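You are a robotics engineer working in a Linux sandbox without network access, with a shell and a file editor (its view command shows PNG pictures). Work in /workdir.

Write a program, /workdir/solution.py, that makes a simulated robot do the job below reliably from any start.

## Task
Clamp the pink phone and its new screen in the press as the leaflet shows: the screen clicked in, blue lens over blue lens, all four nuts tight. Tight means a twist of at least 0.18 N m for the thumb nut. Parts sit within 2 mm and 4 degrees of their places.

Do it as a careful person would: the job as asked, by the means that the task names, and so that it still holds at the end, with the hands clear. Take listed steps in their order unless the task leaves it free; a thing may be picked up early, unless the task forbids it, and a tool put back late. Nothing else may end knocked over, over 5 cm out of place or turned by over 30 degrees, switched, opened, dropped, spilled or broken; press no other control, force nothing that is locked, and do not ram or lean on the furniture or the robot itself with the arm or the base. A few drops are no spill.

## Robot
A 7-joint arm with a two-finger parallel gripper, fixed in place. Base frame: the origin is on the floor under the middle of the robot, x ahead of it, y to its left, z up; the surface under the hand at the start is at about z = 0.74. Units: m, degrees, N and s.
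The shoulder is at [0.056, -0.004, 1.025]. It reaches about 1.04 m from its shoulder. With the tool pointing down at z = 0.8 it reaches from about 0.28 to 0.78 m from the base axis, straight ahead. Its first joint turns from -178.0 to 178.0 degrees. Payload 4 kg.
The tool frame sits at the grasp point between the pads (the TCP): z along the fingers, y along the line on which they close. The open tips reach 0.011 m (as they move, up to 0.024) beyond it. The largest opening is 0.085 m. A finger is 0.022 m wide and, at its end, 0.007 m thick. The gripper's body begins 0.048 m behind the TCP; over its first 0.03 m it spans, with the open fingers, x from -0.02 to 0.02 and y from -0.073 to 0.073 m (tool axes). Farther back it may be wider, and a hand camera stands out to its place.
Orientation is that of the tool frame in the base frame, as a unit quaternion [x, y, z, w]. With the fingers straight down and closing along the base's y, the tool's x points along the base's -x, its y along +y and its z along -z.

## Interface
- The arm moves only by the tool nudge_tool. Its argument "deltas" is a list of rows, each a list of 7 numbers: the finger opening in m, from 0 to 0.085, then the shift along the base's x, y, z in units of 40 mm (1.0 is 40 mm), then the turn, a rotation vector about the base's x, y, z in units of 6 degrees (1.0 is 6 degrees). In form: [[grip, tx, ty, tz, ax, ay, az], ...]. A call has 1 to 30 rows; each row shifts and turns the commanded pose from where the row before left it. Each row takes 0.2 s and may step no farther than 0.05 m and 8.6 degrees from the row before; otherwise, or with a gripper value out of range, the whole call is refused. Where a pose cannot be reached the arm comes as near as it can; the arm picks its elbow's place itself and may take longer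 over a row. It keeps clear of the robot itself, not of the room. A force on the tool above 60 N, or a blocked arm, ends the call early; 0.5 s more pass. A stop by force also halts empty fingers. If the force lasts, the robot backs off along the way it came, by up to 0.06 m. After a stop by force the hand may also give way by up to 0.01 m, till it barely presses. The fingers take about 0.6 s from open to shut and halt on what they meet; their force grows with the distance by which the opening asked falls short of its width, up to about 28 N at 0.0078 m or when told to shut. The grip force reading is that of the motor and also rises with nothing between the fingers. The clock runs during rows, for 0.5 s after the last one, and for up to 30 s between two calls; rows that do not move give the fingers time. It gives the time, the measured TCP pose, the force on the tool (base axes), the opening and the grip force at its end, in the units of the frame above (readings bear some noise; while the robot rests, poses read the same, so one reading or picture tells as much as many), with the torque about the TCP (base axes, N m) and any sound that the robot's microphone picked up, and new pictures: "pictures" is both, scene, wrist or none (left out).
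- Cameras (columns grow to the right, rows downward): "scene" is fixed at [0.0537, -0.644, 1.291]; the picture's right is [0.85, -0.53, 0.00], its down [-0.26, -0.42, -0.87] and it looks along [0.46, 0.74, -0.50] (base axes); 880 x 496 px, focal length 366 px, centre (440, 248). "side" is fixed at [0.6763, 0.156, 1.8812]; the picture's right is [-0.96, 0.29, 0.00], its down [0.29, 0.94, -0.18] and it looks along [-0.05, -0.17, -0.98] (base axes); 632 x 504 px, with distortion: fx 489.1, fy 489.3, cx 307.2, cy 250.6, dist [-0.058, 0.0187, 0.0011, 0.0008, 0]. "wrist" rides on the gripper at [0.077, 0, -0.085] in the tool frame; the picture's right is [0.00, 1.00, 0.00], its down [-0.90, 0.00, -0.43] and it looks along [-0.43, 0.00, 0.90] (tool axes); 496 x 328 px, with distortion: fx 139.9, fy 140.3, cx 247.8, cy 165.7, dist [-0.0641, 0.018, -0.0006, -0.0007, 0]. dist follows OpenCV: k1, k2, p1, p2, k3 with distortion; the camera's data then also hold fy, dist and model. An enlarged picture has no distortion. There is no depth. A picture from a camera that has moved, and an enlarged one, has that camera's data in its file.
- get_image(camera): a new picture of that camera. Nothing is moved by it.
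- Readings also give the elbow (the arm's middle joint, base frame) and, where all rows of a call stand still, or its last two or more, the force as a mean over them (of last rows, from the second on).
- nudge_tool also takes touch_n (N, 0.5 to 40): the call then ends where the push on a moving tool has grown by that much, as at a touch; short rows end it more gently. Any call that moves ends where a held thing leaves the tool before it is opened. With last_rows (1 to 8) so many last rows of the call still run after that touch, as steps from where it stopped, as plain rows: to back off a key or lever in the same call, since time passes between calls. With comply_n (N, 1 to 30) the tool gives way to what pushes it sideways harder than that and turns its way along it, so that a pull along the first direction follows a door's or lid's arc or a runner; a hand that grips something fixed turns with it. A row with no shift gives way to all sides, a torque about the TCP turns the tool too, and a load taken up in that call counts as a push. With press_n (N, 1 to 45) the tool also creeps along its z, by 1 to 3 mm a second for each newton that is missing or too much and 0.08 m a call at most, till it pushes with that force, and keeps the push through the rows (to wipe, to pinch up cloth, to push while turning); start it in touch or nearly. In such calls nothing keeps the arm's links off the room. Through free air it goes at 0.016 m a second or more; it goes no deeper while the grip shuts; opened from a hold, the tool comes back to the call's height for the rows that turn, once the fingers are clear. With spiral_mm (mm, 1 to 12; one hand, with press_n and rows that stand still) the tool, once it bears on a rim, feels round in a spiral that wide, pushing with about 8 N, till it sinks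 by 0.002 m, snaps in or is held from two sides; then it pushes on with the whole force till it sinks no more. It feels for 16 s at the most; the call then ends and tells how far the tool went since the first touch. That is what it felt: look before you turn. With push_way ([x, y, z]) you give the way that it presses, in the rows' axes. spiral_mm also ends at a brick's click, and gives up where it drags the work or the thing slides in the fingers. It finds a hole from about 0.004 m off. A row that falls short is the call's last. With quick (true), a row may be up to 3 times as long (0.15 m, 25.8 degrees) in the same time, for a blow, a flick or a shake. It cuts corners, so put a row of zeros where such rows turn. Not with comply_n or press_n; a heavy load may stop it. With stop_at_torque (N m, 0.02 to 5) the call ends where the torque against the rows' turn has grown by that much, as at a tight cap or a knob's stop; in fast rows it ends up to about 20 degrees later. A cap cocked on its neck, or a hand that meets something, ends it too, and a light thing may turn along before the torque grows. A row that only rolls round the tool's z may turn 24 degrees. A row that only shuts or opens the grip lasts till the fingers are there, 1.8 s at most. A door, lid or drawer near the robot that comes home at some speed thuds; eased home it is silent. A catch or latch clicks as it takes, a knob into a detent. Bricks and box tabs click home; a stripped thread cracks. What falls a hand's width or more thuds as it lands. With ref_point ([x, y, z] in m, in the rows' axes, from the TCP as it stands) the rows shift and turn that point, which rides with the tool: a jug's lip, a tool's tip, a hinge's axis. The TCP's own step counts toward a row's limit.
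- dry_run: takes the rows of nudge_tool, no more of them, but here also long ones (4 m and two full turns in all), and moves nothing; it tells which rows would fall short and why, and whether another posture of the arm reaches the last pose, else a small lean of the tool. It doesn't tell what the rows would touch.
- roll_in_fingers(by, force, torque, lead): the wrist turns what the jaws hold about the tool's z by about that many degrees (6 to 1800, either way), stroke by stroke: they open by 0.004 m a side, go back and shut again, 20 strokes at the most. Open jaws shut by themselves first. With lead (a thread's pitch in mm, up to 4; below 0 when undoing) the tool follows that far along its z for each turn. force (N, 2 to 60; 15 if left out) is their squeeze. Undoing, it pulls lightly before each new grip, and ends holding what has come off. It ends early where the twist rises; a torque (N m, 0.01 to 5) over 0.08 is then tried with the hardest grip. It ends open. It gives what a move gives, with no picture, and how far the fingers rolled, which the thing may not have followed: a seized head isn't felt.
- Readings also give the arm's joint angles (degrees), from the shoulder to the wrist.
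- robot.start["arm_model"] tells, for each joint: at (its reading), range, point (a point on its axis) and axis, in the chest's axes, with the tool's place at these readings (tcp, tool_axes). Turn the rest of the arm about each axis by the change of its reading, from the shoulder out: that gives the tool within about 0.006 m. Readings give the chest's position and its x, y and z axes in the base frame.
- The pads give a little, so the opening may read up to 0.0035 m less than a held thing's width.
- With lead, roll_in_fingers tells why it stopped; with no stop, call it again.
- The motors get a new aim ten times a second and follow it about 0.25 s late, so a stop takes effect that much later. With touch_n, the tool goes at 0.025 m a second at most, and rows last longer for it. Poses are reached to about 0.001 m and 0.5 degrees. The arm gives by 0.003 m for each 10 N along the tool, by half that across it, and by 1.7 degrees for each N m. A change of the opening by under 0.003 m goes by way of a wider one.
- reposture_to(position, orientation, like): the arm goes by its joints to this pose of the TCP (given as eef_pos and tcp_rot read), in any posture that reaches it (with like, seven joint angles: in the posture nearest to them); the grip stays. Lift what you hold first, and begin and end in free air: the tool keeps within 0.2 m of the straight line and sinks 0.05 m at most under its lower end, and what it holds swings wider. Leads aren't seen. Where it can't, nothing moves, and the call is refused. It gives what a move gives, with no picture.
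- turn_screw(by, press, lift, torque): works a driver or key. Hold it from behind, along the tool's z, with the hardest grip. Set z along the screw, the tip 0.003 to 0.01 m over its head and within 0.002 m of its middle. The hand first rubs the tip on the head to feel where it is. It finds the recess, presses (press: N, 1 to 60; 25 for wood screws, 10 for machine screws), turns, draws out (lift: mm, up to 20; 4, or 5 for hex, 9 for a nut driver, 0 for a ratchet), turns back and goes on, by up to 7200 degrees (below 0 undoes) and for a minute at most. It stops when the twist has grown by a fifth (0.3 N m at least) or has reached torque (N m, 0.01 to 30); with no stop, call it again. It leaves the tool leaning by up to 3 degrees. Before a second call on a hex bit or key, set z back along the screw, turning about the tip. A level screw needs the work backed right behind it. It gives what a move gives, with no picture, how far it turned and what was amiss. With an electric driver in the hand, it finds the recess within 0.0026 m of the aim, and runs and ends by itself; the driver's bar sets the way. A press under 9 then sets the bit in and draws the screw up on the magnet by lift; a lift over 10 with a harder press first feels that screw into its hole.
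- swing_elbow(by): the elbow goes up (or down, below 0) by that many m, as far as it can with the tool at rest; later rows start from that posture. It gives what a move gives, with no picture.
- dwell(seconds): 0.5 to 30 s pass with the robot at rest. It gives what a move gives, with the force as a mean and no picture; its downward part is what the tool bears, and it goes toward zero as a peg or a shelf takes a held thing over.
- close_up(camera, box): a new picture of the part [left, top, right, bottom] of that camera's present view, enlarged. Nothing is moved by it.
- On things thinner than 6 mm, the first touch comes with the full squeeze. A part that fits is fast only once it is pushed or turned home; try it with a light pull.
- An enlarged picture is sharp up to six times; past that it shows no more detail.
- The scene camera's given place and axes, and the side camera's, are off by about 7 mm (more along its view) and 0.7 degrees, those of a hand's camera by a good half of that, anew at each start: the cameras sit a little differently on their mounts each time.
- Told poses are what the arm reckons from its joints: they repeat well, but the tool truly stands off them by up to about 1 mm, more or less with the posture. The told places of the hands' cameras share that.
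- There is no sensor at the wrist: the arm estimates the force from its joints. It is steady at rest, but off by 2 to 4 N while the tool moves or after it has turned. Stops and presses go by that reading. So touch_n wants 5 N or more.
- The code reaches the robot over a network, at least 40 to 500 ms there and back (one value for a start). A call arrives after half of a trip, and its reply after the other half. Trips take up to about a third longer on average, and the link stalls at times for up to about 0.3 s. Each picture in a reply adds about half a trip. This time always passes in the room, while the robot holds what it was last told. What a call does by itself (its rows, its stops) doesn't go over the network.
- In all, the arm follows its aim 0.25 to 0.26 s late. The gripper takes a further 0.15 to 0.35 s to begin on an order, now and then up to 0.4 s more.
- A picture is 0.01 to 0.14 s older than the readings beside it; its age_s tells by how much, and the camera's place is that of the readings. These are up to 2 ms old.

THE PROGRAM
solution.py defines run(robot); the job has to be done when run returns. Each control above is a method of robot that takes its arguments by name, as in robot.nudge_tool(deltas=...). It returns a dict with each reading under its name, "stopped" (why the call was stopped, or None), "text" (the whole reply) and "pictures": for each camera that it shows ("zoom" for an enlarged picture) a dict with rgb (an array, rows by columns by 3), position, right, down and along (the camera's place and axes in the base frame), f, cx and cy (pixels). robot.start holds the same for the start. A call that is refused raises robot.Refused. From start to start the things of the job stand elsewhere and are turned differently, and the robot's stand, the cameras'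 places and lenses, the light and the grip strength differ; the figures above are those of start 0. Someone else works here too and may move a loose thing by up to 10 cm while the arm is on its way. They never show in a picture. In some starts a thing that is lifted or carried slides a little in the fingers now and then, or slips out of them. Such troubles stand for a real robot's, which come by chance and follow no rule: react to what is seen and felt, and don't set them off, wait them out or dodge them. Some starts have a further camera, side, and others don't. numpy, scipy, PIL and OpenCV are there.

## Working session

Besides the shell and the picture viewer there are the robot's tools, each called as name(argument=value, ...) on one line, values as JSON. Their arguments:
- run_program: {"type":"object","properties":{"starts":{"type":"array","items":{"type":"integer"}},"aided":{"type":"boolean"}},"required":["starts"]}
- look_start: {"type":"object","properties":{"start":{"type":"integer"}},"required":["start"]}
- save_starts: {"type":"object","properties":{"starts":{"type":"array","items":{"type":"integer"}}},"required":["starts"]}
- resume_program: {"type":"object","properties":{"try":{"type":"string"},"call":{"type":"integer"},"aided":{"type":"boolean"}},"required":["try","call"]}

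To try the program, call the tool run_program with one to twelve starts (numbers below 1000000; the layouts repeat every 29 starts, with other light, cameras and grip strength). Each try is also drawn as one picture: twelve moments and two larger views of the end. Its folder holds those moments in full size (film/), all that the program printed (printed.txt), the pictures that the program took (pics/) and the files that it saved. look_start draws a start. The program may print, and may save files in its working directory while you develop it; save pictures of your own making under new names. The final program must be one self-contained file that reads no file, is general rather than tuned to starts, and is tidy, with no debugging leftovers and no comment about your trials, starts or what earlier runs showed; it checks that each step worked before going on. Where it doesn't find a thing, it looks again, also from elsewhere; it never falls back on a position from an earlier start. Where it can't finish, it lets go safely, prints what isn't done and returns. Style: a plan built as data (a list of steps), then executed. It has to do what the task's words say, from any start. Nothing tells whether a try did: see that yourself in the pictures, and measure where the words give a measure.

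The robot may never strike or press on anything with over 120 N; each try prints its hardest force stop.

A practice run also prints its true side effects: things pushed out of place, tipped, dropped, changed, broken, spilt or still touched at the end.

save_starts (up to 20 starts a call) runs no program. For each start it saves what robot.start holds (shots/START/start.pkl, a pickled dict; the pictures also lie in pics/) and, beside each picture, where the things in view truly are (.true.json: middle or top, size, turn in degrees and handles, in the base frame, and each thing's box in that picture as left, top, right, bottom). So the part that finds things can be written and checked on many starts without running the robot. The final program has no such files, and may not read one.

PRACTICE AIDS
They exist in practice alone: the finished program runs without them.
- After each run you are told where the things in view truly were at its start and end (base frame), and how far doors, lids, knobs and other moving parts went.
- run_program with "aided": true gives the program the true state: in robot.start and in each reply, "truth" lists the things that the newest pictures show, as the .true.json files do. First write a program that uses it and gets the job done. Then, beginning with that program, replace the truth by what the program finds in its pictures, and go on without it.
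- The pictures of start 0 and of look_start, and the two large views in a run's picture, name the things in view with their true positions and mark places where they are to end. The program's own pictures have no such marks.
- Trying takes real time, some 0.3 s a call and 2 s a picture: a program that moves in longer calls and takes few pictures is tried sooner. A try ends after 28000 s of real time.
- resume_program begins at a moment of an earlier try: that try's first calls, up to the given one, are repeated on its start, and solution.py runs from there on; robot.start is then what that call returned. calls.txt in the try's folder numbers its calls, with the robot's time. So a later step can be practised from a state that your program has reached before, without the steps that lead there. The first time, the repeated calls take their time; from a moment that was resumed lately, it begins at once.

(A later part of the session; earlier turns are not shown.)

```bash
cd /workdir/runs; ls | tail -30; for s in 3 12 14; do echo "=== $s"; grep -E "VISIT|variant|TRUTH" 022_start$s/trace.txt | cut -c1-330 | head -60; done
```

```text
012_start0
013_start0
014_start0
015_start0
016_start0
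017_start0
018_start0
019_start0
020_start1
020_start10
020_start2
020_start3
020_start4
020_start5
020_start6
020_start7
020_start8
020_start9
021_start0
021_start1
021_start4
021_start5
022_start10
022_start12
022_start13
022_start14
022_start2
022_start3
022_start7
022_start8
=== 3
   TRUTH body[0.2, 0.9, 9.5] y-90.0 t0 plate[0.2, 0.9, 25.5] y-90.0 t0 bar[35.2, 0.0, 34.5] y0.0 t0 bar[-36.8, -0.1, 34.5] y0.0 t0 screen[0.2, 0.9, 13.5] y-90.0 t0 nut[36.1, 47.0, 51.5] y-112.0 t0 nut[-35.9, 46.9, 51.5] y110.0 t0 nut[-35.7, -47.1, 51.5] y159.0 t0 nut[36.3, -47.0, 51.5] y135.0 t0
== variant 3
   VISIT nut 0 by 720 tq 0.08: rolled 720.0 None h=3.3 heard snap
   TRUTH body[0.2, 0.9, 9.5] y-90.0 t0 plate[0.2, 0.9, 25.5] y-90.0 t0 bar[35.2, 0.0, 34.5] y0.0 t0 bar[-36.8, -0.1, 34.5] y0.0 t0 screen[0.2, 0.9, 13.5] y-90.0 t0 nut[36.1, 47.0, 49.5] y-104.0 t0 nut[-35.9, 46.9, 51.5] y110.0 t0 nut[-35.7, -47.1, 51.5] y159.0 t0 nut[36.3, -47.0, 51.5] y135.0 t0
   VISIT nut 0 by 720 tq 0.08: rolled 720.0 None h=1.1 heard 
   TRUTH body[0.2, 0.9, 9.5] y-90.0 t0 plate[0.2, 0.9, 25.5] y-90.0 t0 bar[35.2, 0.0, 34.5] y0.0 t0 bar[-36.8, -0.1, 34.5] y0.0 t0 screen[0.2, 0.9, 13.5] y-90.0 t0 nut[36.1, 47.0, 47.5] y-104.0 t0 nut[-35.9, 46.9, 51.5] y110.0 t0 nut[-35.7, -47.1, 51.5] y159.0 t0 nut[36.3, -47.0, 51.5] y135.0 t0
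   VISIT nut 0 by 144 tq 0.08: rolled 144.0 None h=1.0 heard 
   TRUTH body[0.2, 0.9, 9.5] y-90.0 t0 plate[0.2, 0.9, 25.5] y-90.0 t0 bar[35.2, 0.0, 34.5] y0.0 t0 bar[-36.8, -0.1, 34.5] y0.0 t0 screen[0.2, 0.9, 13.5] y-90.0 t0 nut[36.1, 47.0, 47.5] y112.0 t0 nut[-35.9, 46.9, 51.5] y110.0 t0 nut[-35.7, -47.1, 51.5] y159.0 t0 nut[36.3, -47.0, 51.5] y135.0 t0
   VISIT nut 1 by 720 tq 0.08: rolled 720.0 None h=3.1 heard 
   TRUTH body[0.2, 0.9, 9.5] y-90.0 t0 plate[0.2, 0.9, 25.5] y-90.0 t0 bar[35.2, 0.0, 34.5] y0.0 t0 bar[-36.8, -0.1, 34.5] y0.0 t0 screen[0.2, 0.9, 13.5] y-90.0 t0 nut[36.1, 47.0, 47.5] y112.0 t0 nut[-35.9, 46.9, 51.5] y110.0 t0 nut[-35.7, -47.1, 49.5] y161.0 t0 nut[36.3, -47.0, 51.5] y135.0 t0
   VISIT nut 1 by 720 tq 0.08: rolled 720.0 None h=1.3 heard 
   TRUTH body[0.2, 0.9, 9.5] y-90.0 t0 plate[0.2, 0.9, 25.5] y-90.0 t0 bar[35.2, 0.0, 34.5] y0.0 t0 bar[-36.8, -0.1, 34.5] y0.0 t0 screen[0.2, 0.9, 13.5] y-90.0 t0 nut[36.1, 47.0, 47.5] y112.0 t0 nut[-35.9, 46.9, 51.5] y110.0 t0 nut[-35.7, -47.1, 47.5] y173.0 t0 nut[36.3, -47.0, 51.5] y135.0 t0
   VISIT nut 1 by 216 tq 0.08: rolled 216.0 None h=0.6 heard 
   TRUTH body[0.2, 0.9, 9.5] y-90.0 t0 plate[0.2, 0.9, 25.5] y-90.0 t0 bar[35.2, 0.0, 34.5] y0.0 t0 bar[-36.8, -0.1, 34.5] y0.0 t0 screen[0.2, 0.9, 13.5] y-90.0 t0 nut[36.1, 47.0, 47.5] y112.0 t0 nut[-35.9, 46.9, 51.5] y110.0 t0 nut[-35.7, -47.1, 47.5] y-43.0 t0 nut[36.3, -47.0, 51.5] y135.0 t0
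   VISIT nut 2 by 720 tq 0.08: rolled 720.0 None h=3.1 heard 
   TRUTH body[0.2, 0.9, 9.5] y-90.0 t0 plate[0.2, 0.9, 25.5] y-90.0 t0 bar[35.2, 0.0, 34.5] y0.0 t0 bar[-36.8, -0.1, 34.5] y0.0 t0 screen[0.2, 0.9, 13.5] y-90.0 t0 nut[36.1, 47.0, 47.5] y112.0 t0 nut[-35.9, 46.9, 51.5] y110.0 t0 nut[-35.7, -47.1, 47.5] y-43.0 t0 nut[36.3, -47.0, 49.5] y133.0 t0
   VISIT nut 2 by 720 tq 0.08: rolled 720.0 None h=1.1 heard 
   TRUTH body[0.2, 0.9, 9.5] y-90.0 t0 plate[0.2, 0.9, 25.5] y-90.0 t0 bar[35.2, 0.0, 34.5] y0.0 t0 bar[-36.8, -0.1, 34.5] y0.0 t0 screen[0.2, 0.9, 13.5] y-90.0 t0 nut[36.1, 47.0, 47.5] y112.0 t0 nut[-35.9, 46.9, 51.5] y110.0 t0 nut[-35.7, -47.1, 47.5] y-43.0 t0 nut[36.3, -47.0, 47.5] y130.0 t0
   VISIT nut 2 by 144 tq 0.08: rolled 144.0 None h=0.8 heard 
   TRUTH body[0.2, 0.9, 9.5] y-90.0 t0 plate[0.2, 0.9, 25.5] y-90.0 t0 bar[35.2, 0.0, 34.5] y0.0 t0 bar[-36.8, -0.1, 34.5] y0.0 t0 screen[0.2, 0.9, 13.5] y-90.0 t0 nut[36.1, 47.0, 47.5] y112.0 t0 nut[-35.9, 46.9, 51.5] y110.0 t0 nut[-35.7, -47.1, 47.5] y-43.0 t0 nut[36.3, -47.0, 47.5] y-15.0 t0
   VISIT nut 3 by 720 tq 0.08: rolled 720.0 None h=3.2 heard 
   TRUTH body[0.2, 0.9, 9.5] y-90.0 t0 plate[0.2, 0.9, 25.5] y-90.0 t0 bar[35.2, 0.0, 34.5] y0.0 t0 bar[-36.8, -0.1, 34.5] y0.0 t0 screen[0.2, 0.9, 13.5] y-90.0 t0 nut[36.1, 47.0, 47.5] y112.0 t0 nut[-35.9, 46.9, 49.5] y111.0 t0 nut[-35.7, -47.1, 47.5] y-43.0 t0 nut[36.3, -47.0, 47.5] y-15.0 t0
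   VISIT nut 3 by 720 tq 0.08: rolled 720.0 None h=1.2 heard 
   TRUTH body[0.2, 0.9, 9.5] y-90.0 t0 plate[0.2, 0.9, 25.5] y-90.0 t0 bar[35.2, 0.0, 34.5] y0.0 t0 bar[-36.8, -0.1, 34.5] y0.0 t0 screen[0.2, 0.9, 13.5] y-90.0 t0 nut[36.1, 47.0, 47.5] y112.0 t0 nut[-35.9, 46.9, 47.5] y113.0 t0 nut[-35.7, -47.1, 47.5] y-43.0 t0 nut[36.3, -47.0, 47.5] y-15.0 t0
   VISIT nut 3 by 180 tq 0.08: rolled 180.0 None h=0.8 heard 
   TRUTH body[0.2, 0.9, 9.5] y-90.0 t0 plate[0.2, 0.9, 25.5] y-90.0 t0 bar[35.2, 0.0, 34.5] y0.0 t0 bar[-36.8, -0.1, 34.5] y0.0 t0 screen[0.2, 0.9, 13.5] y-90.0 t0 nut[36.1, 47.0, 47.5] y112.0 t0 nut[-35.9, 46.9, 47.5] y-67.0 t0 nut[-35.7, -47.1, 47.5] y-43.0 t0 nut[36.3, -47.0, 47.5] y-15.0 t0
   VISIT nut 0 by 720 tq 0.3: rolled 510.0 it has come off its thread and is still held h=-0.4 heard 
   TRUTH body[1.2, 0.9, 9.5] y-90.0 t0 plate[1.2, 0.9, 25.5] y-90.0 t0 bar[35.2, 0.0, 34.5] y0.0 t1 bar[-36.8, -0.1, 34.5] y0.0 t0 screen[1.2, 0.9, 13.5] y-90.0 t0 nut[36.1, 47.0, 45.5] y-29.0 t0 nut[-35.9, 46.9, 47.5] y-67.0 t0 nut[-35.7, -47.1, 47.5] y-43.0 t0 nut[36.3, -47.0, 47.5] y-15.0 t0
   VISIT nut 1 by 720 tq 0.3: rolled 260.0 it has come off its thread and is still held h=-0.1 heard 
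   TRUTH body[1.2, 0.9, 9.5] y-90.0 t0 plate[1.2, 0.9, 25.5] y-90.0 t0 bar[36.2, 0.0, 34.5] y0.0 t1 bar[-35.8, -0.1, 34.5] y0.0 t0 screen[1.2, 0.9, 13.5] y-90.0 t0 nut[36.1, 47.0, 45.5] y-29.0 t0 nut[-35.9, 46.9, 47.5] y-67.0 t0 nut[-35.7, -47.1, 46.5] y56.0 t0 nut[36.3, -47.0, 47.5] y-15.0 t0
   VISIT nut 2 by 720 tq 0.3: rolled 222.0 it has come off its thread and is still held h=0.2 heard 
   TRUTH body[1.2, 0.9, 9.5] y-90.0 t0 plate[1.2, 0.9, 25.5] y-90.0 t0 bar[36.2, 0.0, 34.5] y0.0 t0 bar[-35.8, -0.1, 34.5] y0.0 t0 screen[1.2, 0.9, 13.5] y-90.0 t0 nut[36.1, 47.0, 45.5] y-29.0 t0 nut[-35.9, 46.9, 47.5] y-67.0 t0 nut[-35.7, -47.1, 46.5] y56.0 t0 nut[36.3, -47.0, 46.5] y123.0 t0
   VISIT nut 3 by 720 tq 0.3: rolled 510.0 it has come off its thread and is still held h=-0.6 heard 
   TRUTH body[1.2, 0.9, 9.5] y-90.0 t0 plate[0.2, 0.9, 25.5] y-90.0 t0 bar[35.2, 0.0, 34.5] y0.0 t0 bar[-35.8, -0.1, 34.5] y0.0 t0 screen[0.2, 0.9, 12.5] y-90.0 t0 nut[36.1, 47.0, 45.5] y-29.0 t0 nut[-35.9, 46.9, 45.5] y146.0 t0 nut[-35.7, -47.1, 46.5] y56.0 t0 nut[36.3, -47.0, 46.5] y123.0 t0
   VISIT nut 0 by 90 tq 0.3: rolled 1.0 it has come off its thread and is still held h=-0.4 heard 
   TRUTH body[1.2, 0.9, 9.5] y-90.0 t0 plate[0.2, 0.9, 25.5] y-90.0 t0 bar[35.2, 0.0, 34.5] y0.0 t0 bar[-35.8, -0.1, 34.5] y0.0 t0 screen[0.2, 0.9, 12.5] y-90.0 t0 nut[36.1, 47.0, 45.5] y-30.0 t0 nut[-35.9, 46.9, 45.5] y146.0 t0 nut[-35.7, -47.1, 46.5] y56.0 t0 nut[36.3, -47.0, 46.5] y123.0 t0
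   VISIT nut 1 by 90 tq 0.3: rolled 1.0 it has come off its thread and is still held h=-0.1 heard 
   TRUTH body[0.2, 0.9, 9.5] y-90.0 t0 plate[0.2, 0.9, 25.5] y-90.0 t0 bar[36.2, 0.0, 34.5] y0.0 t0 bar[-36.8, -0.1, 34.5] y0.0 t0 screen[0.2, 0.9, 12.5] y-90.0 t0 nut[36.1, 47.0, 45.5] y-30.0 t0 nut[-35.9, 46.9, 45.5] y146.0 t0 nut[-35.7, -47.1, 46.5] y54.0 t0 nut[36.3, -47.0, 46.5] y123.0 t0
   VISIT nut 2 by 90 tq 0.3: rolled 11.0 it has come off its thread and is still held h=0.2 heard 
   TRUTH body[0.2, 0.9, 9.5] y-90.0 t0 plate[0.2, 0.9, 25.5] y-90.0 t0 bar[36.2, 0.0, 34.5] y0.0 t0 bar[-36.8, -0.1, 34.5] y0.0 t0 screen[0.2, 0.9, 12.5] y-90.0 t0 nut[36.1, 47.0, 45.5] y-30.0 t0 nut[-35.9, 46.9, 45.5] y146.0 t0 nut[-35.7, -47.1, 46.5] y54.0 t0 nut[36.3, -47.0, 46.5] y110.0 t0
   VISIT nut 3 by 90 tq 0.3: rolled 11.0 it has come off its thread and is still held h=-0.6 heard 
   TRUTH body[0.2, 0.9, 9.5] y-90.0 t0 plate[0.2, 0.9, 25.5] y-90.0 t0 bar[36.2, 1.0, 34.5] y0.0 t0 bar[-36.8, -0.1, 34.5] y0.0 t0 screen[0.2, 0.9, 12.5] y-90.0 t0 nut[36.1, 47.0, 45.5] y-30.0 t0 nut[-35.9, 46.9, 45.5] y135.0 t0 nut[-35.7, -47.1, 46.5] y54.0 t0 nut[36.3, -47.0, 46.5] y110.0 t0
   VISIT nut 0 by 90 tq 0.3: rolled 21.0 it has come off its thread and is still held h=-0.7 heard 
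   TRUTH body[0.2, 0.9, 9.5] y-90.0 t0 plate[0.2, 0.9, 25.5] y-90.0 t0 bar[36.2, 1.0, 34.5] y0.0 t0 bar[-36.8, -0.1, 34.5] y0.0 t0 screen[0.2, 0.9, 12.5] y-90.0 t0 nut[36.1, 47.0, 45.5] y-50.0 t0 nut[-35.9, 46.9, 45.5] y135.0 t0 nut[-35.7, -47.1, 46.5] y54.0 t0 nut[36.3, -47.0, 46.5] y110.0 t0
   VISIT nut 1 by 90 tq 0.3: rolled 1.0 it has come off its thread and is still held h=-0.2 heard 
   TRUTH body[0.2, 0.9, 9.5] y-90.0 t0 plate[0.2, 0.9, 25.5] y-90.0 t0 bar[36.2, 1.0, 34.5] y0.0 t0 bar[-36.8, -0.1, 34.5] y0.0 t0 screen[0.2, 0.9, 12.5] y-90.0 t0 nut[36.1, 47.0, 45.5] y-50.0 t0 nut[-35.9, 46.9, 45.5] y135.0 t0 nut[-35.7, -47.1, 46.5] y53.0 t0 nut[36.3, -47.0, 46.5] y110.0 t0
   VISIT nut 2 by 90 tq 0.3: rolled 1.0 it has come off its thread and is still held h=0.1 heard 
   TRUTH body[0.2, 0.9, 9.5] y-90.0 t0 plate[0.2, 0.9, 25.5] y-90.0 t0 bar[36.2, 1.0, 34.5] y0.0 t0 bar[-36.8, -0.1, 34.5] y0.0 t0 screen[0.2, 0.9, 12.5] y-90.0 t0 nut[36.1, 47.0, 45.5] y-50.0 t0 nut[-35.9, 46.9, 45.5] y135.0 t0 nut[-35.7, -47.1, 46.5] y53.0 t0 nut[36.3, -47.0, 46.5] y109.0 t0
   VISIT nut 3 by 90 tq 0.3: rolled 11.0 it has come off its thread and is still held h=-0.4 heard 
   TRUTH body[0.2, -0.1, 9.5] y-90.0 t0 plate[0.2, 0.9, 25.5] y-90.0 t0 bar[36.2, 1.0, 34.5] y0.0 t0 bar[-36.8, -0.1, 34.5] y0.0 t0 screen[0.2, -0.1, 12.5] y-90.0 t0 nut[36.1, 47.0, 45.5] y-50.0 t0 nut[-35.9, 46.9, 45.5] y123.0 t0 nut[-35.7, -47.1, 46.5] y53.0 t0 nut[36.3, -47.0, 46.5] y109.0 t0
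   TRUTH body[0.2, -0.1, 9.5] y-90.0 t0 plate[0.2, 0.9, 25.5] y-90.0 t0 bar[36.2, 1.0, 34.5] y0.0 t0 bar[-36.8, -0.1, 34.5] y0.0 t0 screen[0.2, -0.1, 12.5] y-90.0 t0 nut[36.1, 47.0, 45.5] y-50.0 t0 nut[-35.9, 46.9, 45.5] y123.0 t0 nut[-35.7, -47.1, 46.5] y53.0 t0 nut[36.3, -47.0, 46.5] y109.0 t0
=== 12
   TRUTH body[-0.3, 0.9, 9.7] y-90.0 t0 plate[-1.3, 0.9, 25.7] y-90.0 t0 bar[35.7, 0.9, 34.7] y180.0 t0 bar[-36.3, 1.0, 34.7] y-180.0 t0 screen[-0.3, 0.9, 13.7] y-90.0 t0 nut[35.8, 46.9, 51.7] y-113.0 t0 nut[-36.4, -47.0, 51.7] y-135.0 t0 nut[35.6, -47.1, 51.7] y157.0 t0 nut[-36.2, 47.0, 51.7] y69.0 t0
== variant 1
   VISIT nut 0 by 720 tq 0.08: rolled 720.0 None h=2.9 heard snap
   TRUTH body[-0.3, 0.9, 9.7] y-90.0 t0 plate[-1.3, 0.9, 25.7] y-90.0 t0 bar[35.7, 0.9, 34.7] y180.0 t0 bar[-36.3, 1.0, 34.7] y-180.0 t0 screen[-0.3, 0.9, 13.7] y-90.0 t0 nut[35.8, 46.9, 49.7] y-112.0 t0 nut[-36.4, -47.0, 51.7] y-135.0 t0 nut[35.6, -47.1, 51.7] y157.0 t0 nut[-36.2, 47.0, 51.7] y69.0 t0
   VISIT nut 0 by 720 tq 0.08: rolled 720.0 None h=1.1 heard 
   TRUTH body[-0.3, 0.9, 9.7] y-90.0 t0 plate[-1.3, 0.9, 25.7] y-90.0 t0 bar[35.7, 0.9, 34.7] y180.0 t0 bar[-36.3, 1.0, 34.7] y-180.0 t0 screen[-0.3, 0.9, 13.7] y-90.0 t0 nut[35.8, 46.9, 47.7] y-112.0 t0 nut[-36.4, -47.0, 51.7] y-135.0 t0 nut[35.6, -47.1, 51.7] y157.0 t0 nut[-36.2, 47.0, 51.7] y69.0 t0
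   VISIT nut 1 by 720 tq 0.08: rolled 720.0 None h=3.0 heard 
   TRUTH body[-0.3, 0.9, 9.7] y-90.0 t0 plate[-1.3, 0.9, 25.7] y-90.0 t0 bar[35.7, 0.9, 34.7] y180.0 t0 bar[-36.3, 1.0, 34.7] y-180.0 t0 screen[-0.3, 0.9, 13.7] y-90.0 t0 nut[35.8, 46.9, 47.7] y-112.0 t0 nut[-36.4, -47.0, 49.7] y-132.0 t0 nut[35.6, -47.1, 51.7] y157.0 t0 nut[-36.2, 47.0, 51.7] y69.0 t0
   VISIT nut 1 by 720 tq 0.08: rolled 720.0 None h=1.0 heard 
   TRUTH body[-0.3, 0.9, 9.7] y-90.0 t0 plate[-1.3, 0.9, 25.7] y-90.0 t0 bar[35.7, 0.9, 34.7] y180.0 t0 bar[-36.3, 1.0, 34.7] y-180.0 t0 screen[-0.3, 0.9, 13.7] y-90.0 t0 nut[35.8, 46.9, 47.7] y-112.0 t0 nut[-36.4, -47.0, 47.7] y-131.0 t0 nut[35.6, -47.1, 51.7] y157.0 t0 nut[-36.2, 47.0, 51.7] y69.0 t0
   VISIT nut 2 by 720 tq 0.08: rolled 720.0 None h=3.1 heard 
   TRUTH body[-0.3, 0.9, 9.7] y-90.0 t0 plate[-1.3, 0.9, 25.7] y-90.0 t0 bar[35.7, 0.9, 34.7] y180.0 t0 bar[-36.3, 1.0, 34.7] y-180.0 t0 screen[-0.3, 0.9, 13.7] y-90.0 t0 nut[35.8, 46.9, 47.7] y-112.0 t0 nut[-36.4, -47.0, 47.7] y-131.0 t0 nut[35.6, -47.1, 49.7] y158.0 t0 nut[-36.2, 47.0, 51.7] y69.0 t0
   VISIT nut 2 by 720 tq 0.08: rolled 720.0 None h=1.2 heard 
   TRUTH body[-0.3, 0.9, 9.7] y-90.0 t0 plate[-1.3, 0.9, 25.7] y-90.0 t0 bar[35.7, 0.9, 34.7] y180.0 t0 bar[-36.3, 1.0, 34.7] y-180.0 t0 screen[-0.3, 0.9, 13.7] y-90.0 t0 nut[35.8, 46.9, 47.7] y-112.0 t0 nut[-36.4, -47.0, 47.7] y-131.0 t0 nut[35.6, -47.1, 47.7] y159.0 t0 nut[-36.2, 47.0, 51.7] y69.0 t0
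   VISIT nut 2 by 179 tq 0.08: rolled 179.0 None h=0.6 heard 
   TRUTH body[-0.3, 0.9, 9.7] y-90.0 t0 plate[-1.3, 0.9, 25.7] y-90.0 t0 bar[35.7, 0.9, 34.7] y180.0 t0 bar[-36.3, 1.0, 34.7] y-180.0 t0 screen[-0.3, 0.9, 13.7] y-90.0 t0 nut[35.8, 46.9, 47.7] y-112.0 t0 nut[-36.4, -47.0, 47.7] y-131.0 t0 nut[35.6, -47.1, 47.7] y-19.0 t0 nut[-36.2, 47.0, 51.7] y69.0 t0
   VISIT nut 3 by 720 tq 0.08: rolled 720.0 None h=3.1 heard 
   TRUTH body[-0.3, 0.9, 9.7] y-90.0 t0 plate[-1.3, 0.9, 25.7] y-90.0 t0 bar[35.7, 0.9, 34.7] y180.0 t0 bar[-36.3, 1.0, 34.7] y-180.0 t0 screen[-0.3, 0.9, 13.7] y-90.0 t0 nut[35.8, 46.9, 47.7] y-112.0 t0 nut[-36.4, -47.0, 47.7] y-131.0 t0 nut[35.6, -47.1, 47.7] y-19.0 t0 nut[-36.2, 47.0, 49.7] y69.0 t0
   VISIT nut 3 by 720 tq 0.08: rolled 720.0 None h=1.2 heard 
   TRUTH body[-0.3, 0.9, 9.7] y-90.0 t0 plate[-1.3, 0.9, 25.7] y-90.0 t0 bar[35.7, 0.9, 34.7] y180.0 t0 bar[-36.3, 1.0, 34.7] y-180.0 t0 screen[-0.3, 0.9, 13.7] y-90.0 t0 nut[35.8, 46.9, 47.7] y-112.0 t0 nut[-36.4, -47.0, 47.7] y-131.0 t0 nut[35.6, -47.1, 47.7] y-19.0 t0 nut[-36.2, 47.0, 47.7] y69.0 t0
   VISIT nut 3 by 179 tq 0.08: rolled 179.0 None h=0.6 heard 
   TRUTH body[-0.3, 0.9, 9.7] y-90.0 t0 plate[-1.3, 0.9, 25.7] y-90.0 t0 bar[35.7, 0.9, 34.7] y180.0 t0 bar[-36.3, 1.0, 34.7] y-180.0 t0 screen[-0.3, 0.9, 13.7] y-90.0 t0 nut[35.8, 46.9, 47.7] y-112.0 t0 nut[-36.4, -47.0, 47.7] y-131.0 t0 nut[35.6, -47.1, 47.7] y-19.0 t0 nut[-36.2, 47.0, 47.7] y-110.0 t0
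   VISIT nut 0 by 720 tq 0.08: rolled 643.0 it has come off its thread and is still held h=-0.7 heard 
   TRUTH body[-0.3, 0.9, 9.7] y-90.0 t0 plate[-0.3, 0.9, 25.7] y-90.0 t0 bar[35.7, -0.1, 34.7] y-180.0 t1 bar[-36.3, 1.0, 34.7] y180.0 t0 screen[-0.3, 0.9, 13.7] y-90.0 t0 nut[35.8, 46.9, 45.7] y-35.0 t0 nut[-36.4, -47.0, 47.7] y-131.0 t0 nut[35.6, -47.1, 47.7] y-19.0 t0 nut[-36.2, 47.0, 47.7] y-110.0 t0
   VISIT nut 1 by 720 tq 0.08: rolled 453.0 it has come off its thread and is still held h=-0.3 heard 
   TRUTH body[0.7, 0.9, 9.7] y-90.0 t0 plate[-0.3, 0.9, 25.7] y-90.0 t0 bar[35.7, 0.9, 34.7] y-180.0 t1 bar[-36.3, 1.0, 34.7] y180.0 t0 screen[0.7, 0.9, 13.7] y-90.0 t0 nut[35.8, 46.9, 45.7] y-35.0 t0 nut[-36.4, -47.0, 46.7] y136.0 t0 nut[35.6, -47.1, 47.7] y-19.0 t0 nut[-36.2, 47.0, 47.7] y-110.0 t0
   VISIT nut 2 by 720 tq 0.08: rolled 11.0 it has come off its thread and is still held h=0.6 heard 
   TRUTH body[0.7, 0.9, 9.7] y-90.0 t0 plate[-0.3, 0.9, 25.7] y-90.0 t0 bar[35.7, 0.9, 34.7] y-180.0 t1 bar[-36.3, 1.0, 34.7] y180.0 t0 screen[0.7, 0.9, 13.7] y-90.0 t0 nut[35.8, 46.9, 45.7] y-35.0 t0 nut[-36.4, -47.0, 46.7] y136.0 t0 nut[35.6, -47.1, 47.7] y-30.0 t0 nut[-36.2, 47.0, 47.7] y-110.0 t0
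   VISIT nut 3 by 720 tq 0.08: rolled 484.0 it has come off its thread and is still held h=-0.7 heard 
   TRUTH body[0.7, 0.9, 9.7] y-90.0 t0 plate[-0.3, 0.9, 25.7] y-90.0 t0 bar[35.7, -0.1, 34.7] y180.0 t1 bar[-36.3, 1.0, 34.7] y-180.0 t0 screen[0.7, 0.9, 12.7] y-90.0 t0 nut[35.8, 46.9, 45.7] y-35.0 t0 nut[-36.4, -47.0, 46.7] y136.0 t0 nut[35.6, -47.1, 47.7] y-30.0 t0 nut[-36.2, 47.0, 45.7] y126.0 t0
   VISIT nut 0 by 90 tq 0.3: rolled 1.0 it has come off its thread and is still held h=-0.7 heard 
   TRUTH body[0.7, 0.9, 9.7] y-90.0 t0 plate[-0.3, 0.9, 25.7] y-90.0 t0 bar[35.7, -0.1, 34.7] y180.0 t1 bar[-36.3, 1.0, 34.7] y-180.0 t0 screen[0.7, 0.9, 12.7] y-90.0 t0 nut[35.8, 46.9, 45.7] y-36.0 t0 nut[-36.4, -47.0, 46.7] y136.0 t0 nut[35.6, -47.1, 47.7] y-30.0 t0 nut[-36.2, 47.0, 45.7] y126.0 t0
   VISIT nut 1 by 90 tq 0.3: rolled 11.0 it has come off its thread and is still held h=-0.3 heard 
   TRUTH body[0.7, 0.9, 9.7] y-90.0 t0 plate[-0.3, 0.9, 25.7] y-90.0 t0 bar[35.7, -0.1, 34.7] y180.0 t1 bar[-36.3, 1.0, 34.7] y-180.0 t0 screen[0.7, 0.9, 12.7] y-90.0 t0 nut[35.8, 46.9, 45.7] y-36.0 t0 nut[-36.4, -47.0, 46.7] y127.0 t0 nut[35.6, -47.1, 47.7] y-30.0 t0 nut[-36.2, 47.0, 45.7] y126.0 t0
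   VISIT nut 2 by 90 tq 0.3: rolled 90.0 None h=0.3 heard 
   TRUTH body[0.7, 0.9, 9.7] y-90.0 t0 plate[-0.3, 0.9, 25.7] y-90.0 t0 bar[35.7, -0.1, 34.7] y180.0 t1 bar[-36.3, 1.0, 34.7] y-180.0 t0 screen[0.7, 0.9, 12.7] y-90.0 t0 nut[35.8, 46.9, 45.7] y-36.0 t0 nut[-36.4, -47.0, 46.7] y127.0 t0 nut[35.6, -47.1, 46.7] y-121.0 t0 nut[-36.2, 47.0, 45.7] y126.0 t0
   VISIT nut 3 by 90 tq 0.3: rolled 1.0 it has come off its thread and is still held h=-0.7 heard 
   TRUTH body[0.7, 0.9, 9.7] y-90.0 t0 plate[-0.3, 0.9, 25.7] y-90.0 t0 bar[35.7, -0.1, 34.7] y180.0 t1 bar[-36.3, 1.0, 34.7] y-180.0 t0 screen[-0.3, 0.9, 12.7] y-90.0 t0 nut[35.8, 46.9, 45.7] y-36.0 t0 nut[-36.4, -47.0, 46.7] y127.0 t0 nut[35.6, -47.1, 46.7] y-121.0 t0 nut[-36.2, 47.0, 45.7] y125.0 t0
   VISIT nut 0 by 90 tq 0.3: rolled 2.0 it has come off its thread and is still held h=-0.6 heard 
   TRUTH body[0.7, -0.1, 9.7] y-90.0 t0 plate[-0.3, 0.9, 25.7] y-90.0 t0 bar[35.7, -0.1, 34.7] y180.0 t1 bar[-36.3, -0.0, 34.7] y-180.0 t0 screen[-0.3, -0.1, 12.7] y-90.0 t0 nut[35.8, 46.9, 45.7] y-38.0 t0 nut[-36.4, -47.0, 46.7] y127.0 t0 nut[35.6, -47.1, 46.7] y-121.0 t0 nut[-36.2, 47.0, 45.7] y125.0 t0
   VISIT nut 1 by 90 tq 0.3: rolled 1.0 it has come off its thread and is still held h=-0.3 heard 
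   TRUTH body[0.7, -0.1, 9.7] y-90.0 t0 plate[-1.3, 0.9, 25.7] y-90.0 t0 bar[35.7, -0.1, 34.7] y-180.0 t1 bar[-36.3, -0.0, 34.7] y-180.0 t0 screen[0.7, -0.1, 12.7] y-90.0 t0 nut[35.8, 46.9, 45.7] y-38.0 t0 nut[-36.4, -47.0, 46.7] y126.0 t0 nut[35.6, -47.1, 46.7] y-121.0 t0 nut[-36.2, 47.0, 45.7] y125.0 t0
   VISIT nut 2 by 90 tq 0.3: rolled 11.0 it has come off its thread and is still held h=0.3 heard 
   TRUTH body[0.7, -0.1, 9.7] y-90.0 t0 plate[-1.3, -0.1, 25.7] y-90.0 t0 bar[35.7, -0.1, 34.7] y180.0 t1 bar[-36.3, -0.0, 34.7] y-180.0 t0 screen[0.7, -0.1, 12.7] y-90.0 t0 nut[35.8, 46.9, 45.7] y-38.0 t0 nut[-36.4, -47.0, 46.7] y126.0 t0 nut[35.6, -47.1, 46.7] y-131.0 t0 nut[-36.2, 47.0, 45.7] y125.0 t0
   VISIT nut 3 by 90 tq 0.3: rolled 1.0 it has come off its thread and is still held h=-0.7 heard 
   TRUTH body[0.7, -0.1, 9.7] y-90.0 t0 plate[-1.3, -0.1, 25.7] y-90.0 t0 bar[35.7, -0.1, 34.7] y180.0 t1 bar[-37.3, -0.0, 34.7] y-180.0 t0 screen[0.7, -0.1, 12.7] y-90.0 t0 nut[35.8, 46.9, 45.7] y-38.0 t0 nut[-36.4, -47.0, 46.7] y126.0 t0 nut[35.6, -47.1, 46.7] y-131.0 t0 nut[-36.2, 47.0, 45.7] y123.0 t0
   TRUTH body[0.7, -0.1, 9.7] y-90.0 t0 plate[-1.3, -0.1, 25.7] y-90.0 t0 bar[35.7, -0.1, 34.7] y180.0 t1 bar[-37.3, -0.0, 34.7] y-180.0 t0 screen[0.7, -0.1, 12.7] y-90.0 t0 nut[35.8, 46.9, 45.7] y-38.0 t0 nut[-36.4, -47.0, 46.7] y126.0 t0 nut[35.6, -47.1, 46.7] y-131.0 t0 nut[-36.2, 47.0, 45.7] y123.0 t0
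=== 14
   TRUTH body[-0.3, -0.1, 9.8] y-90.0 t0 plate[-0.3, 0.9, 25.8] y-90.0 t0 bar[35.7, -0.2, 34.8] y180.0 t0 bar[-36.3, -0.1, 34.8] y-180.0 t0 screen[-0.3, -0.1, 13.8] y-90.0 t0 nut[-35.3, 46.9, 51.8] y142.0 t0 nut[36.7, 46.8, 51.8] y113.0 t0 nut[36.7, -47.2, 51.8] y23.0 t0 nut[-35.3, -47.1, 51.8] y143.0 t0
== variant 1
   VISIT nut 0 by 720 tq 0.08: rolled 720.0 None h=3.1 heard snappopsnap
   TRUTH body[-0.3, -0.1, 9.8] y-90.0 t0 plate[-0.3, 0.9, 25.8] y-90.0 t0 bar[35.7, -0.2, 34.8] y180.0 t0 bar[-36.3, -0.1, 34.8] y-180.0 t0 screen[-0.3, -0.1, 13.8] y-90.0 t0 nut[-35.3, 46.9, 51.8] y142.0 t0 nut[36.7, 46.8, 49.8] y112.0 t0 nut[36.7, -47.2, 51.8] y23.0 t0 nut[-35.3, -47.1, 51.8] y143.0 t0
   VISIT nut 0 by 720 tq 0.08: rolled 720.0 None h=1.4 heard 
   TRUTH body[-0.3, -0.1, 9.8] y-90.0 t0 plate[-0.3, 0.9, 25.8] y-90.0 t0 bar[35.7, -0.2, 34.8] y180.0 t0 bar[-36.3, -0.1, 34.8] y-180.0 t0 screen[-0.3, -0.1, 13.8] y-90.0 t0 nut[-35.3, 46.9, 51.8] y142.0 t0 nut[36.7, 46.8, 47.8] y111.0 t0 nut[36.7, -47.2, 51.8] y23.0 t0 nut[-35.3, -47.1, 51.8] y143.0 t0
   VISIT nut 0 by 251 tq 0.08: rolled 251.0 None h=0.4 heard 
   TRUTH body[-0.3, -0.1, 9.8] y-90.0 t0 plate[-0.3, 0.9, 25.8] y-90.0 t0 bar[35.7, -0.2, 34.8] y180.0 t0 bar[-36.3, -0.1, 34.8] y-180.0 t0 screen[-0.3, -0.1, 13.8] y-90.0 t0 nut[-35.3, 46.9, 51.8] y142.0 t0 nut[36.7, 46.8, 47.8] y-140.0 t0 nut[36.7, -47.2, 51.8] y23.0 t0 nut[-35.3, -47.1, 51.8] y143.0 t0
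   VISIT nut 1 by 720 tq 0.08: rolled 2.0 the twist at the wrist rose to the torque asked for h=5.2 heard 
   TRUTH body[-0.3, -0.1, 9.8] y-90.0 t0 plate[-0.3, 0.9, 25.8] y-90.0 t0 bar[35.7, -0.2, 34.8] y180.0 t0 bar[-36.3, -0.1, 34.8] y-180.0 t0 screen[-0.3, -0.1, 13.8] y-90.0 t0 nut[-35.3, 46.9, 51.8] y142.0 t0 nut[36.7, 46.8, 47.8] y-140.0 t0 nut[36.7, -47.2, 51.8] y23.0 t0 nut[-35.3, -47.1, 51.8] y145.0 t0
   VISIT nut 1 by 720 tq 0.08: rolled 9.0 the twist at the wrist rose to the torque asked for h=5.1 heard 
   TRUTH body[-0.3, -0.1, 9.8] y-90.0 t0 plate[-0.3, 0.9, 25.8] y-90.0 t0 bar[35.7, -0.2, 34.8] y180.0 t0 bar[-36.3, -0.1, 34.8] y-180.0 t0 screen[-0.3, -0.1, 13.8] y-90.0 t0 nut[-35.3, 46.9, 51.8] y142.0 t0 nut[36.7, 46.8, 47.8] y-140.0 t0 nut[36.7, -47.2, 51.8] y23.0 t0 nut[-35.3, -47.1, 51.8] y139.0 t0
   VISIT nut 1 by 720 tq 0.08: rolled 720.0 None h=3.3 heard 
   TRUTH body[-0.3, -0.1, 9.8] y-90.0 t0 plate[-0.3, 0.9, 25.8] y-90.0 t0 bar[35.7, -0.2, 34.8] y180.0 t0 bar[-36.3, -0.1, 34.8] y-180.0 t0 screen[-0.3, -0.1, 13.8] y-90.0 t0 nut[-35.3, 46.9, 51.8] y142.0 t0 nut[36.7, 46.8, 47.8] y-140.0 t0 nut[36.7, -47.2, 51.8] y23.0 t0 nut[-35.3, -47.1, 49.8] y149.0 t0
   VISIT nut 1 by 720 tq 0.08: rolled 720.0 None h=1.1 heard 
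   TRUTH body[-0.3, -0.1, 9.8] y-90.0 t0 plate[-0.3, 0.9, 25.8] y-90.0 t0 bar[35.7, -0.2, 34.8] y180.0 t0 bar[-36.3, -0.1, 34.8] y-180.0 t0 screen[-0.3, -0.1, 13.8] y-90.0 t0 nut[-35.3, 46.9, 51.8] y142.0 t0 nut[36.7, 46.8, 47.8] y-140.0 t0 nut[36.7, -47.2, 51.8] y23.0 t0 nut[-35.3, -47.1, 47.8] y149.0 t0
   VISIT nut 2 by 720 tq 0.08: rolled 720.0 None h=3.3 heard 
   TRUTH body[-0.3, -0.1, 9.8] y-90.0 t0 plate[-0.3, 0.9, 25.8] y-90.0 t0 bar[35.7, -0.2, 34.8] y180.0 t0 bar[-36.3, -0.1, 34.8] y-180.0 t0 screen[-0.3, -0.1, 13.8] y-90.0 t0 nut[-35.3, 46.9, 51.8] y142.0 t0 nut[36.7, 46.8, 47.8] y-140.0 t0 nut[36.7, -47.2, 49.8] y22.0 t0 nut[-35.3, -47.1, 47.8] y149.0 t0
   VISIT nut 2 by 720 tq 0.08: rolled 720.0 None h=1.3 heard 
   TRUTH body[-0.3, -0.1, 9.8] y-90.0 t0 plate[-0.3, 0.9, 25.8] y-90.0 t0 bar[35.7, -0.2, 34.8] y180.0 t0 bar[-36.3, -0.1, 34.8] y-180.0 t0 screen[-0.3, -0.1, 13.8] y-90.0 t0 nut[-35.3, 46.9, 51.8] y142.0 t0 nut[36.7, 46.8, 47.8] y-140.0 t0 nut[36.7, -47.2, 47.8] y19.0 t0 nut[-35.3, -47.1, 47.8] y149.0 t0
   VISIT nut 2 by 215 tq 0.08: rolled 215.0 None h=0.5 heard 
   TRUTH body[-0.3, -0.1, 9.8] y-90.0 t0 plate[-0.3, 0.9, 25.8] y-90.0 t0 bar[35.7, -0.2, 34.8] y180.0 t0 bar[-36.3, -0.1, 34.8] y-180.0 t0 screen[-0.3, -0.1, 13.8] y-90.0 t0 nut[-35.3, 46.9, 51.8] y142.0 t0 nut[36.7, 46.8, 47.8] y-140.0 t0 nut[36.7, -47.2, 47.8] y163.0 t0 nut[-35.3, -47.1, 47.8] y149.0 t0
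   VISIT nut 3 by 720 tq 0.08: rolled 720.0 None h=3.1 heard 
   TRUTH body[-0.3, -0.1, 9.8] y-90.0 t0 plate[-0.3, 0.9, 25.8] y-90.0 t0 bar[35.7, -0.2, 34.8] y180.0 t0 bar[-36.3, -0.1, 34.8] y-180.0 t0 screen[-0.3, -0.1, 13.8] y-90.0 t0 nut[-35.3, 46.9, 49.8] y147.0 t0 nut[36.7, 46.8, 47.8] y-140.0 t0 nut[36.7, -47.2, 47.8] y163.0 t0 nut[-35.3, -47.1, 47.8] y149.0 t0
   VISIT nut 3 by 720 tq 0.08: rolled 720.0 None h=1.0 heard 
   TRUTH body[-0.3, -0.1, 9.8] y-90.0 t0 plate[-0.3, 0.9, 25.8] y-90.0 t0 bar[35.7, -0.2, 34.8] y180.0 t0 bar[-36.3, -0.1, 34.8] y-180.0 t0 screen[-0.3, -0.1, 13.8] y-90.0 t0 nut[-35.3, 46.9, 47.8] y146.0 t0 nut[36.7, 46.8, 47.8] y-140.0 t0 nut[36.7, -47.2, 47.8] y163.0 t0 nut[-35.3, -47.1, 47.8] y149.0 t0
   VISIT nut 0 by 720 tq 0.08: rolled 420.0 it has come off its thread and is still held h=-0.8 heard 
   TRUTH body[-0.3, -0.1, 9.8] y-90.0 t0 plate[-0.3, 0.9, 25.8] y-90.0 t0 bar[36.7, 0.8, 34.8] y180.0 t1 bar[-36.3, -0.1, 34.8] y-180.0 t0 screen[-0.3, -0.1, 13.8] y-90.0 t0 nut[-35.3, 46.9, 47.8] y146.0 t0 nut[36.7, 46.8, 45.8] y169.0 t0 nut[36.7, -47.2, 47.8] y163.0 t0 nut[-35.3, -47.1, 47.8] y149.0 t0
   VISIT nut 1 by 720 tq 0.08: rolled 430.0 it has come off its thread and is still held h=-0.1 heard 
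   TRUTH body[-0.3, -0.1, 9.8] y-90.0 t0 plate[-0.3, 0.9, 25.8] y-90.0 t0 bar[35.7, 0.8, 34.8] y180.0 t1 bar[-36.3, -0.1, 34.8] y180.0 t0 screen[-0.3, -0.1, 13.8] y-90.0 t0 nut[-35.3, 46.9, 47.8] y146.0 t0 nut[36.7, 46.8, 45.8] y169.0 t0 nut[36.7, -47.2, 47.8] y163.0 t0 nut[-35.3, -47.1, 46.8] y79.0 t0
   VISIT nut 2 by 720 tq 0.08: rolled 11.0 it has come off its thread and is still held h=0.5 heard 
   TRUTH body[-0.3, -0.1, 9.8] y-90.0 t0 plate[-0.3, 0.9, 25.8] y-90.0 t0 bar[35.7, 0.8, 34.8] y180.0 t1 bar[-35.3, -0.1, 34.8] y180.0 t0 screen[-0.3, -0.1, 13.8] y-90.0 t0 nut[-35.3, 46.9, 47.8] y146.0 t0 nut[36.7, 46.8, 45.8] y169.0 t0 nut[36.7, -47.2, 47.8] y152.0 t0 nut[-35.3, -47.1, 46.8] y79.0 t0
   VISIT nut 3 by 720 tq 0.08: rolled 590.0 it has come off its thread and is still held h=-0.6 heard 
   TRUTH body[-0.3, -0.1, 9.8] y-90.0 t0 plate[-0.3, 0.9, 25.8] y-90.0 t0 bar[35.7, 0.8, 34.8] y180.0 t1 bar[-35.3, -0.1, 34.8] y180.0 t0 screen[-0.3, -0.1, 13.8] y-90.0 t0 nut[-35.3, 46.9, 46.8] y-84.0 t0 nut[36.7, 46.8, 45.8] y169.0 t0 nut[36.7, -47.2, 47.8] y152.0 t0 nut[-35.3, -47.1, 46.8] y79.0 t0
   VISIT nut 0 by 90 tq 0.3: rolled 11.0 it has come off its thread and is still held h=-0.8 heard pop
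   TRUTH body[-0.3, -0.1, 9.8] y-90.0 t0 plate[-0.3, 0.9, 25.8] y-90.0 t0 bar[35.7, 0.8, 34.8] y180.0 t1 bar[-35.3, -0.1, 34.8] y180.0 t0 screen[-0.3, -0.1, 13.8] y-90.0 t0 nut[-35.3, 46.9, 46.8] y-84.0 t0 nut[36.7, 46.8, 45.8] y158.0 t0 nut[36.7, -47.2, 47.8] y152.0 t0 nut[-35.3, -47.1, 46.8] y79.0 t0
   VISIT nut 1 by 90 tq 0.3: rolled 11.0 it has come off its thread and is still held h=-0.1 heard 
   TRUTH body[-0.3, -0.1, 9.8] y-90.0 t0 plate[-0.3, 0.9, 25.8] y-90.0 t0 bar[36.7, 0.8, 34.8] y180.0 t1 bar[-35.3, -0.1, 34.8] y180.0 t0 screen[-0.3, -0.1, 12.8] y-90.0 t0 nut[-35.3, 46.9, 46.8] y-84.0 t0 nut[36.7, 46.8, 45.8] y158.0 t0 nut[36.7, -47.2, 47.8] y152.0 t0 nut[-35.3, -47.1, 46.8] y68.0 t0
   VISIT nut 2 by 90 tq 0.3: rolled 1.0 it has come off its thread and is still held h=0.5 heard 
   TRUTH body[-0.3, -0.1, 9.8] y-90.0 t0 plate[-0.3, 0.9, 25.8] y-90.0 t0 bar[36.7, 0.8, 34.8] y180.0 t1 bar[-35.3, -0.1, 34.8] y180.0 t0 screen[-0.3, -0.1, 12.8] y-90.0 t0 nut[-35.3, 46.9, 46.8] y-84.0 t0 nut[36.7, 46.8, 45.8] y158.0 t0 nut[36.7, -47.2, 47.8] y148.0 t0 nut[-35.3, -47.1, 46.8] y68.0 t0
   VISIT nut 3 by 90 tq 0.3: rolled 2.0 it has come off its thread and is still held h=-0.6 heard 
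   TRUTH body[-0.3, -0.1, 9.8] y-90.0 t0 plate[-0.3, 0.9, 25.8] y-90.0 t0 bar[36.7, -0.2, 34.8] y180.0 t1 bar[-35.3, -0.1, 34.8] y180.0 t0 screen[-0.3, -0.1, 12.8] y-90.0 t0 nut[-35.3, 46.9, 46.8] y-81.0 t0 nut[36.7, 46.8, 45.8] y158.0 t0 nut[36.7, -47.2, 47.8] y148.0 t0 nut[-35.3, -47.1, 46.8] y68.0 t0
   VISIT nut 0 by 90 tq 0.3: rolled 21.0 it has come off its thread and is still held h=-0.6 heard 
   TRUTH body[0.7, -0.1, 9.8] y-90.0 t0 plate[-0.3, -0.1, 25.8] y-90.0 t0 bar[36.7, -0.2, 34.8] y180.0 t1 bar[-35.3, -0.1, 34.8] y-180.0 t0 screen[0.7, -0.1, 12.8] y-90.0 t0 nut[-35.3, 46.9, 46.8] y-81.0 t0 nut[36.7, 46.8, 45.8] y137.0 t0 nut[36.7, -47.2, 47.8] y148.0 t0 nut[-35.3, -47.1, 46.8] y68.0 t0
   VISIT nut 1 by 90 tq 0.3: rolled 11.0 it has come off its thread and is still held h=-0.1 heard snap
   TRUTH body[0.7, -0.1, 9.8] y-90.0 t0 plate[0.7, -0.1, 25.8] y-90.0 t0 bar[36.7, -0.2, 34.8] y-180.0 t1 bar[-35.3, -0.1, 34.8] y-180.0 t0 screen[0.7, -0.1, 12.8] y-90.0 t0 nut[-35.3, 46.9, 46.8] y-81.0 t0 nut[36.7, 46.8, 45.8] y137.0 t0 nut[36.7, -47.2, 47.8] y148.0 t0 nut[-35.3, -47.1, 46.8] y49.0 t0
   VISIT nut 2 by 90 tq 0.3: rolled 2.0 it has come off its thread and is still held h=0.4 heard popsnap
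   TRUTH body[0.7, -0.1, 9.8] y-90.0 t0 plate[0.7, -0.1, 25.8] y-90.0 t0 bar[36.7, -0.2, 34.8] y-180.0 t1 bar[-35.3, -1.1, 34.8] y-180.0 t0 screen[0.7, -0.1, 13.8] y-90.0 t0 nut[-35.3, 46.9, 46.8] y-81.0 t0 nut[36.7, 46.8, 45.8] y137.0 t0 nut[36.7, -47.2, 47.8] y141.0 t0 nut[-35.3, -47.1, 46.8] y49.0 t0
   VISIT nut 3 by 90 tq 0.3: rolled 11.0 it has come off its thread and is still held h=-0.6 heard 
   TRUTH body[0.7, -1.1, 9.8] y-90.0 t0 plate[0.7, -0.1, 25.8] y-90.0 t0 bar[36.7, -0.2, 34.8] y-180.0 t1 bar[-35.3, -1.1, 34.8] y-180.0 t0 screen[0.7, -1.1, 12.8] y-90.0 t0 nut[-35.3, 46.9, 46.8] y-91.0 t0 nut[36.7, 46.8, 45.8] y137.0 t0 nut[36.7, -47.2, 47.8] y141.0 t0 nut[-35.3, -47.1, 46.8] y49.0 t0
   TRUTH body[0.7, -1.1, 9.8] y-90.0 t0 plate[0.7, -0.1, 25.8] y-90.0 t0 bar[36.7, -0.2, 34.8] y-180.0 t1 bar[-35.3, -1.1, 34.8] y-180.0 t0 screen[0.7, -1.1, 12.8] y-90.0 t0 nut[-35.3, 46.9, 46.8] y-91.0 t0 nut[36.7, 46.8, 45.8] y137.0 t0 nut[36.7, -47.2, 47.8] y141.0 t0 nut[-35.3, -47.1, 46.8] y49.0 t0
```

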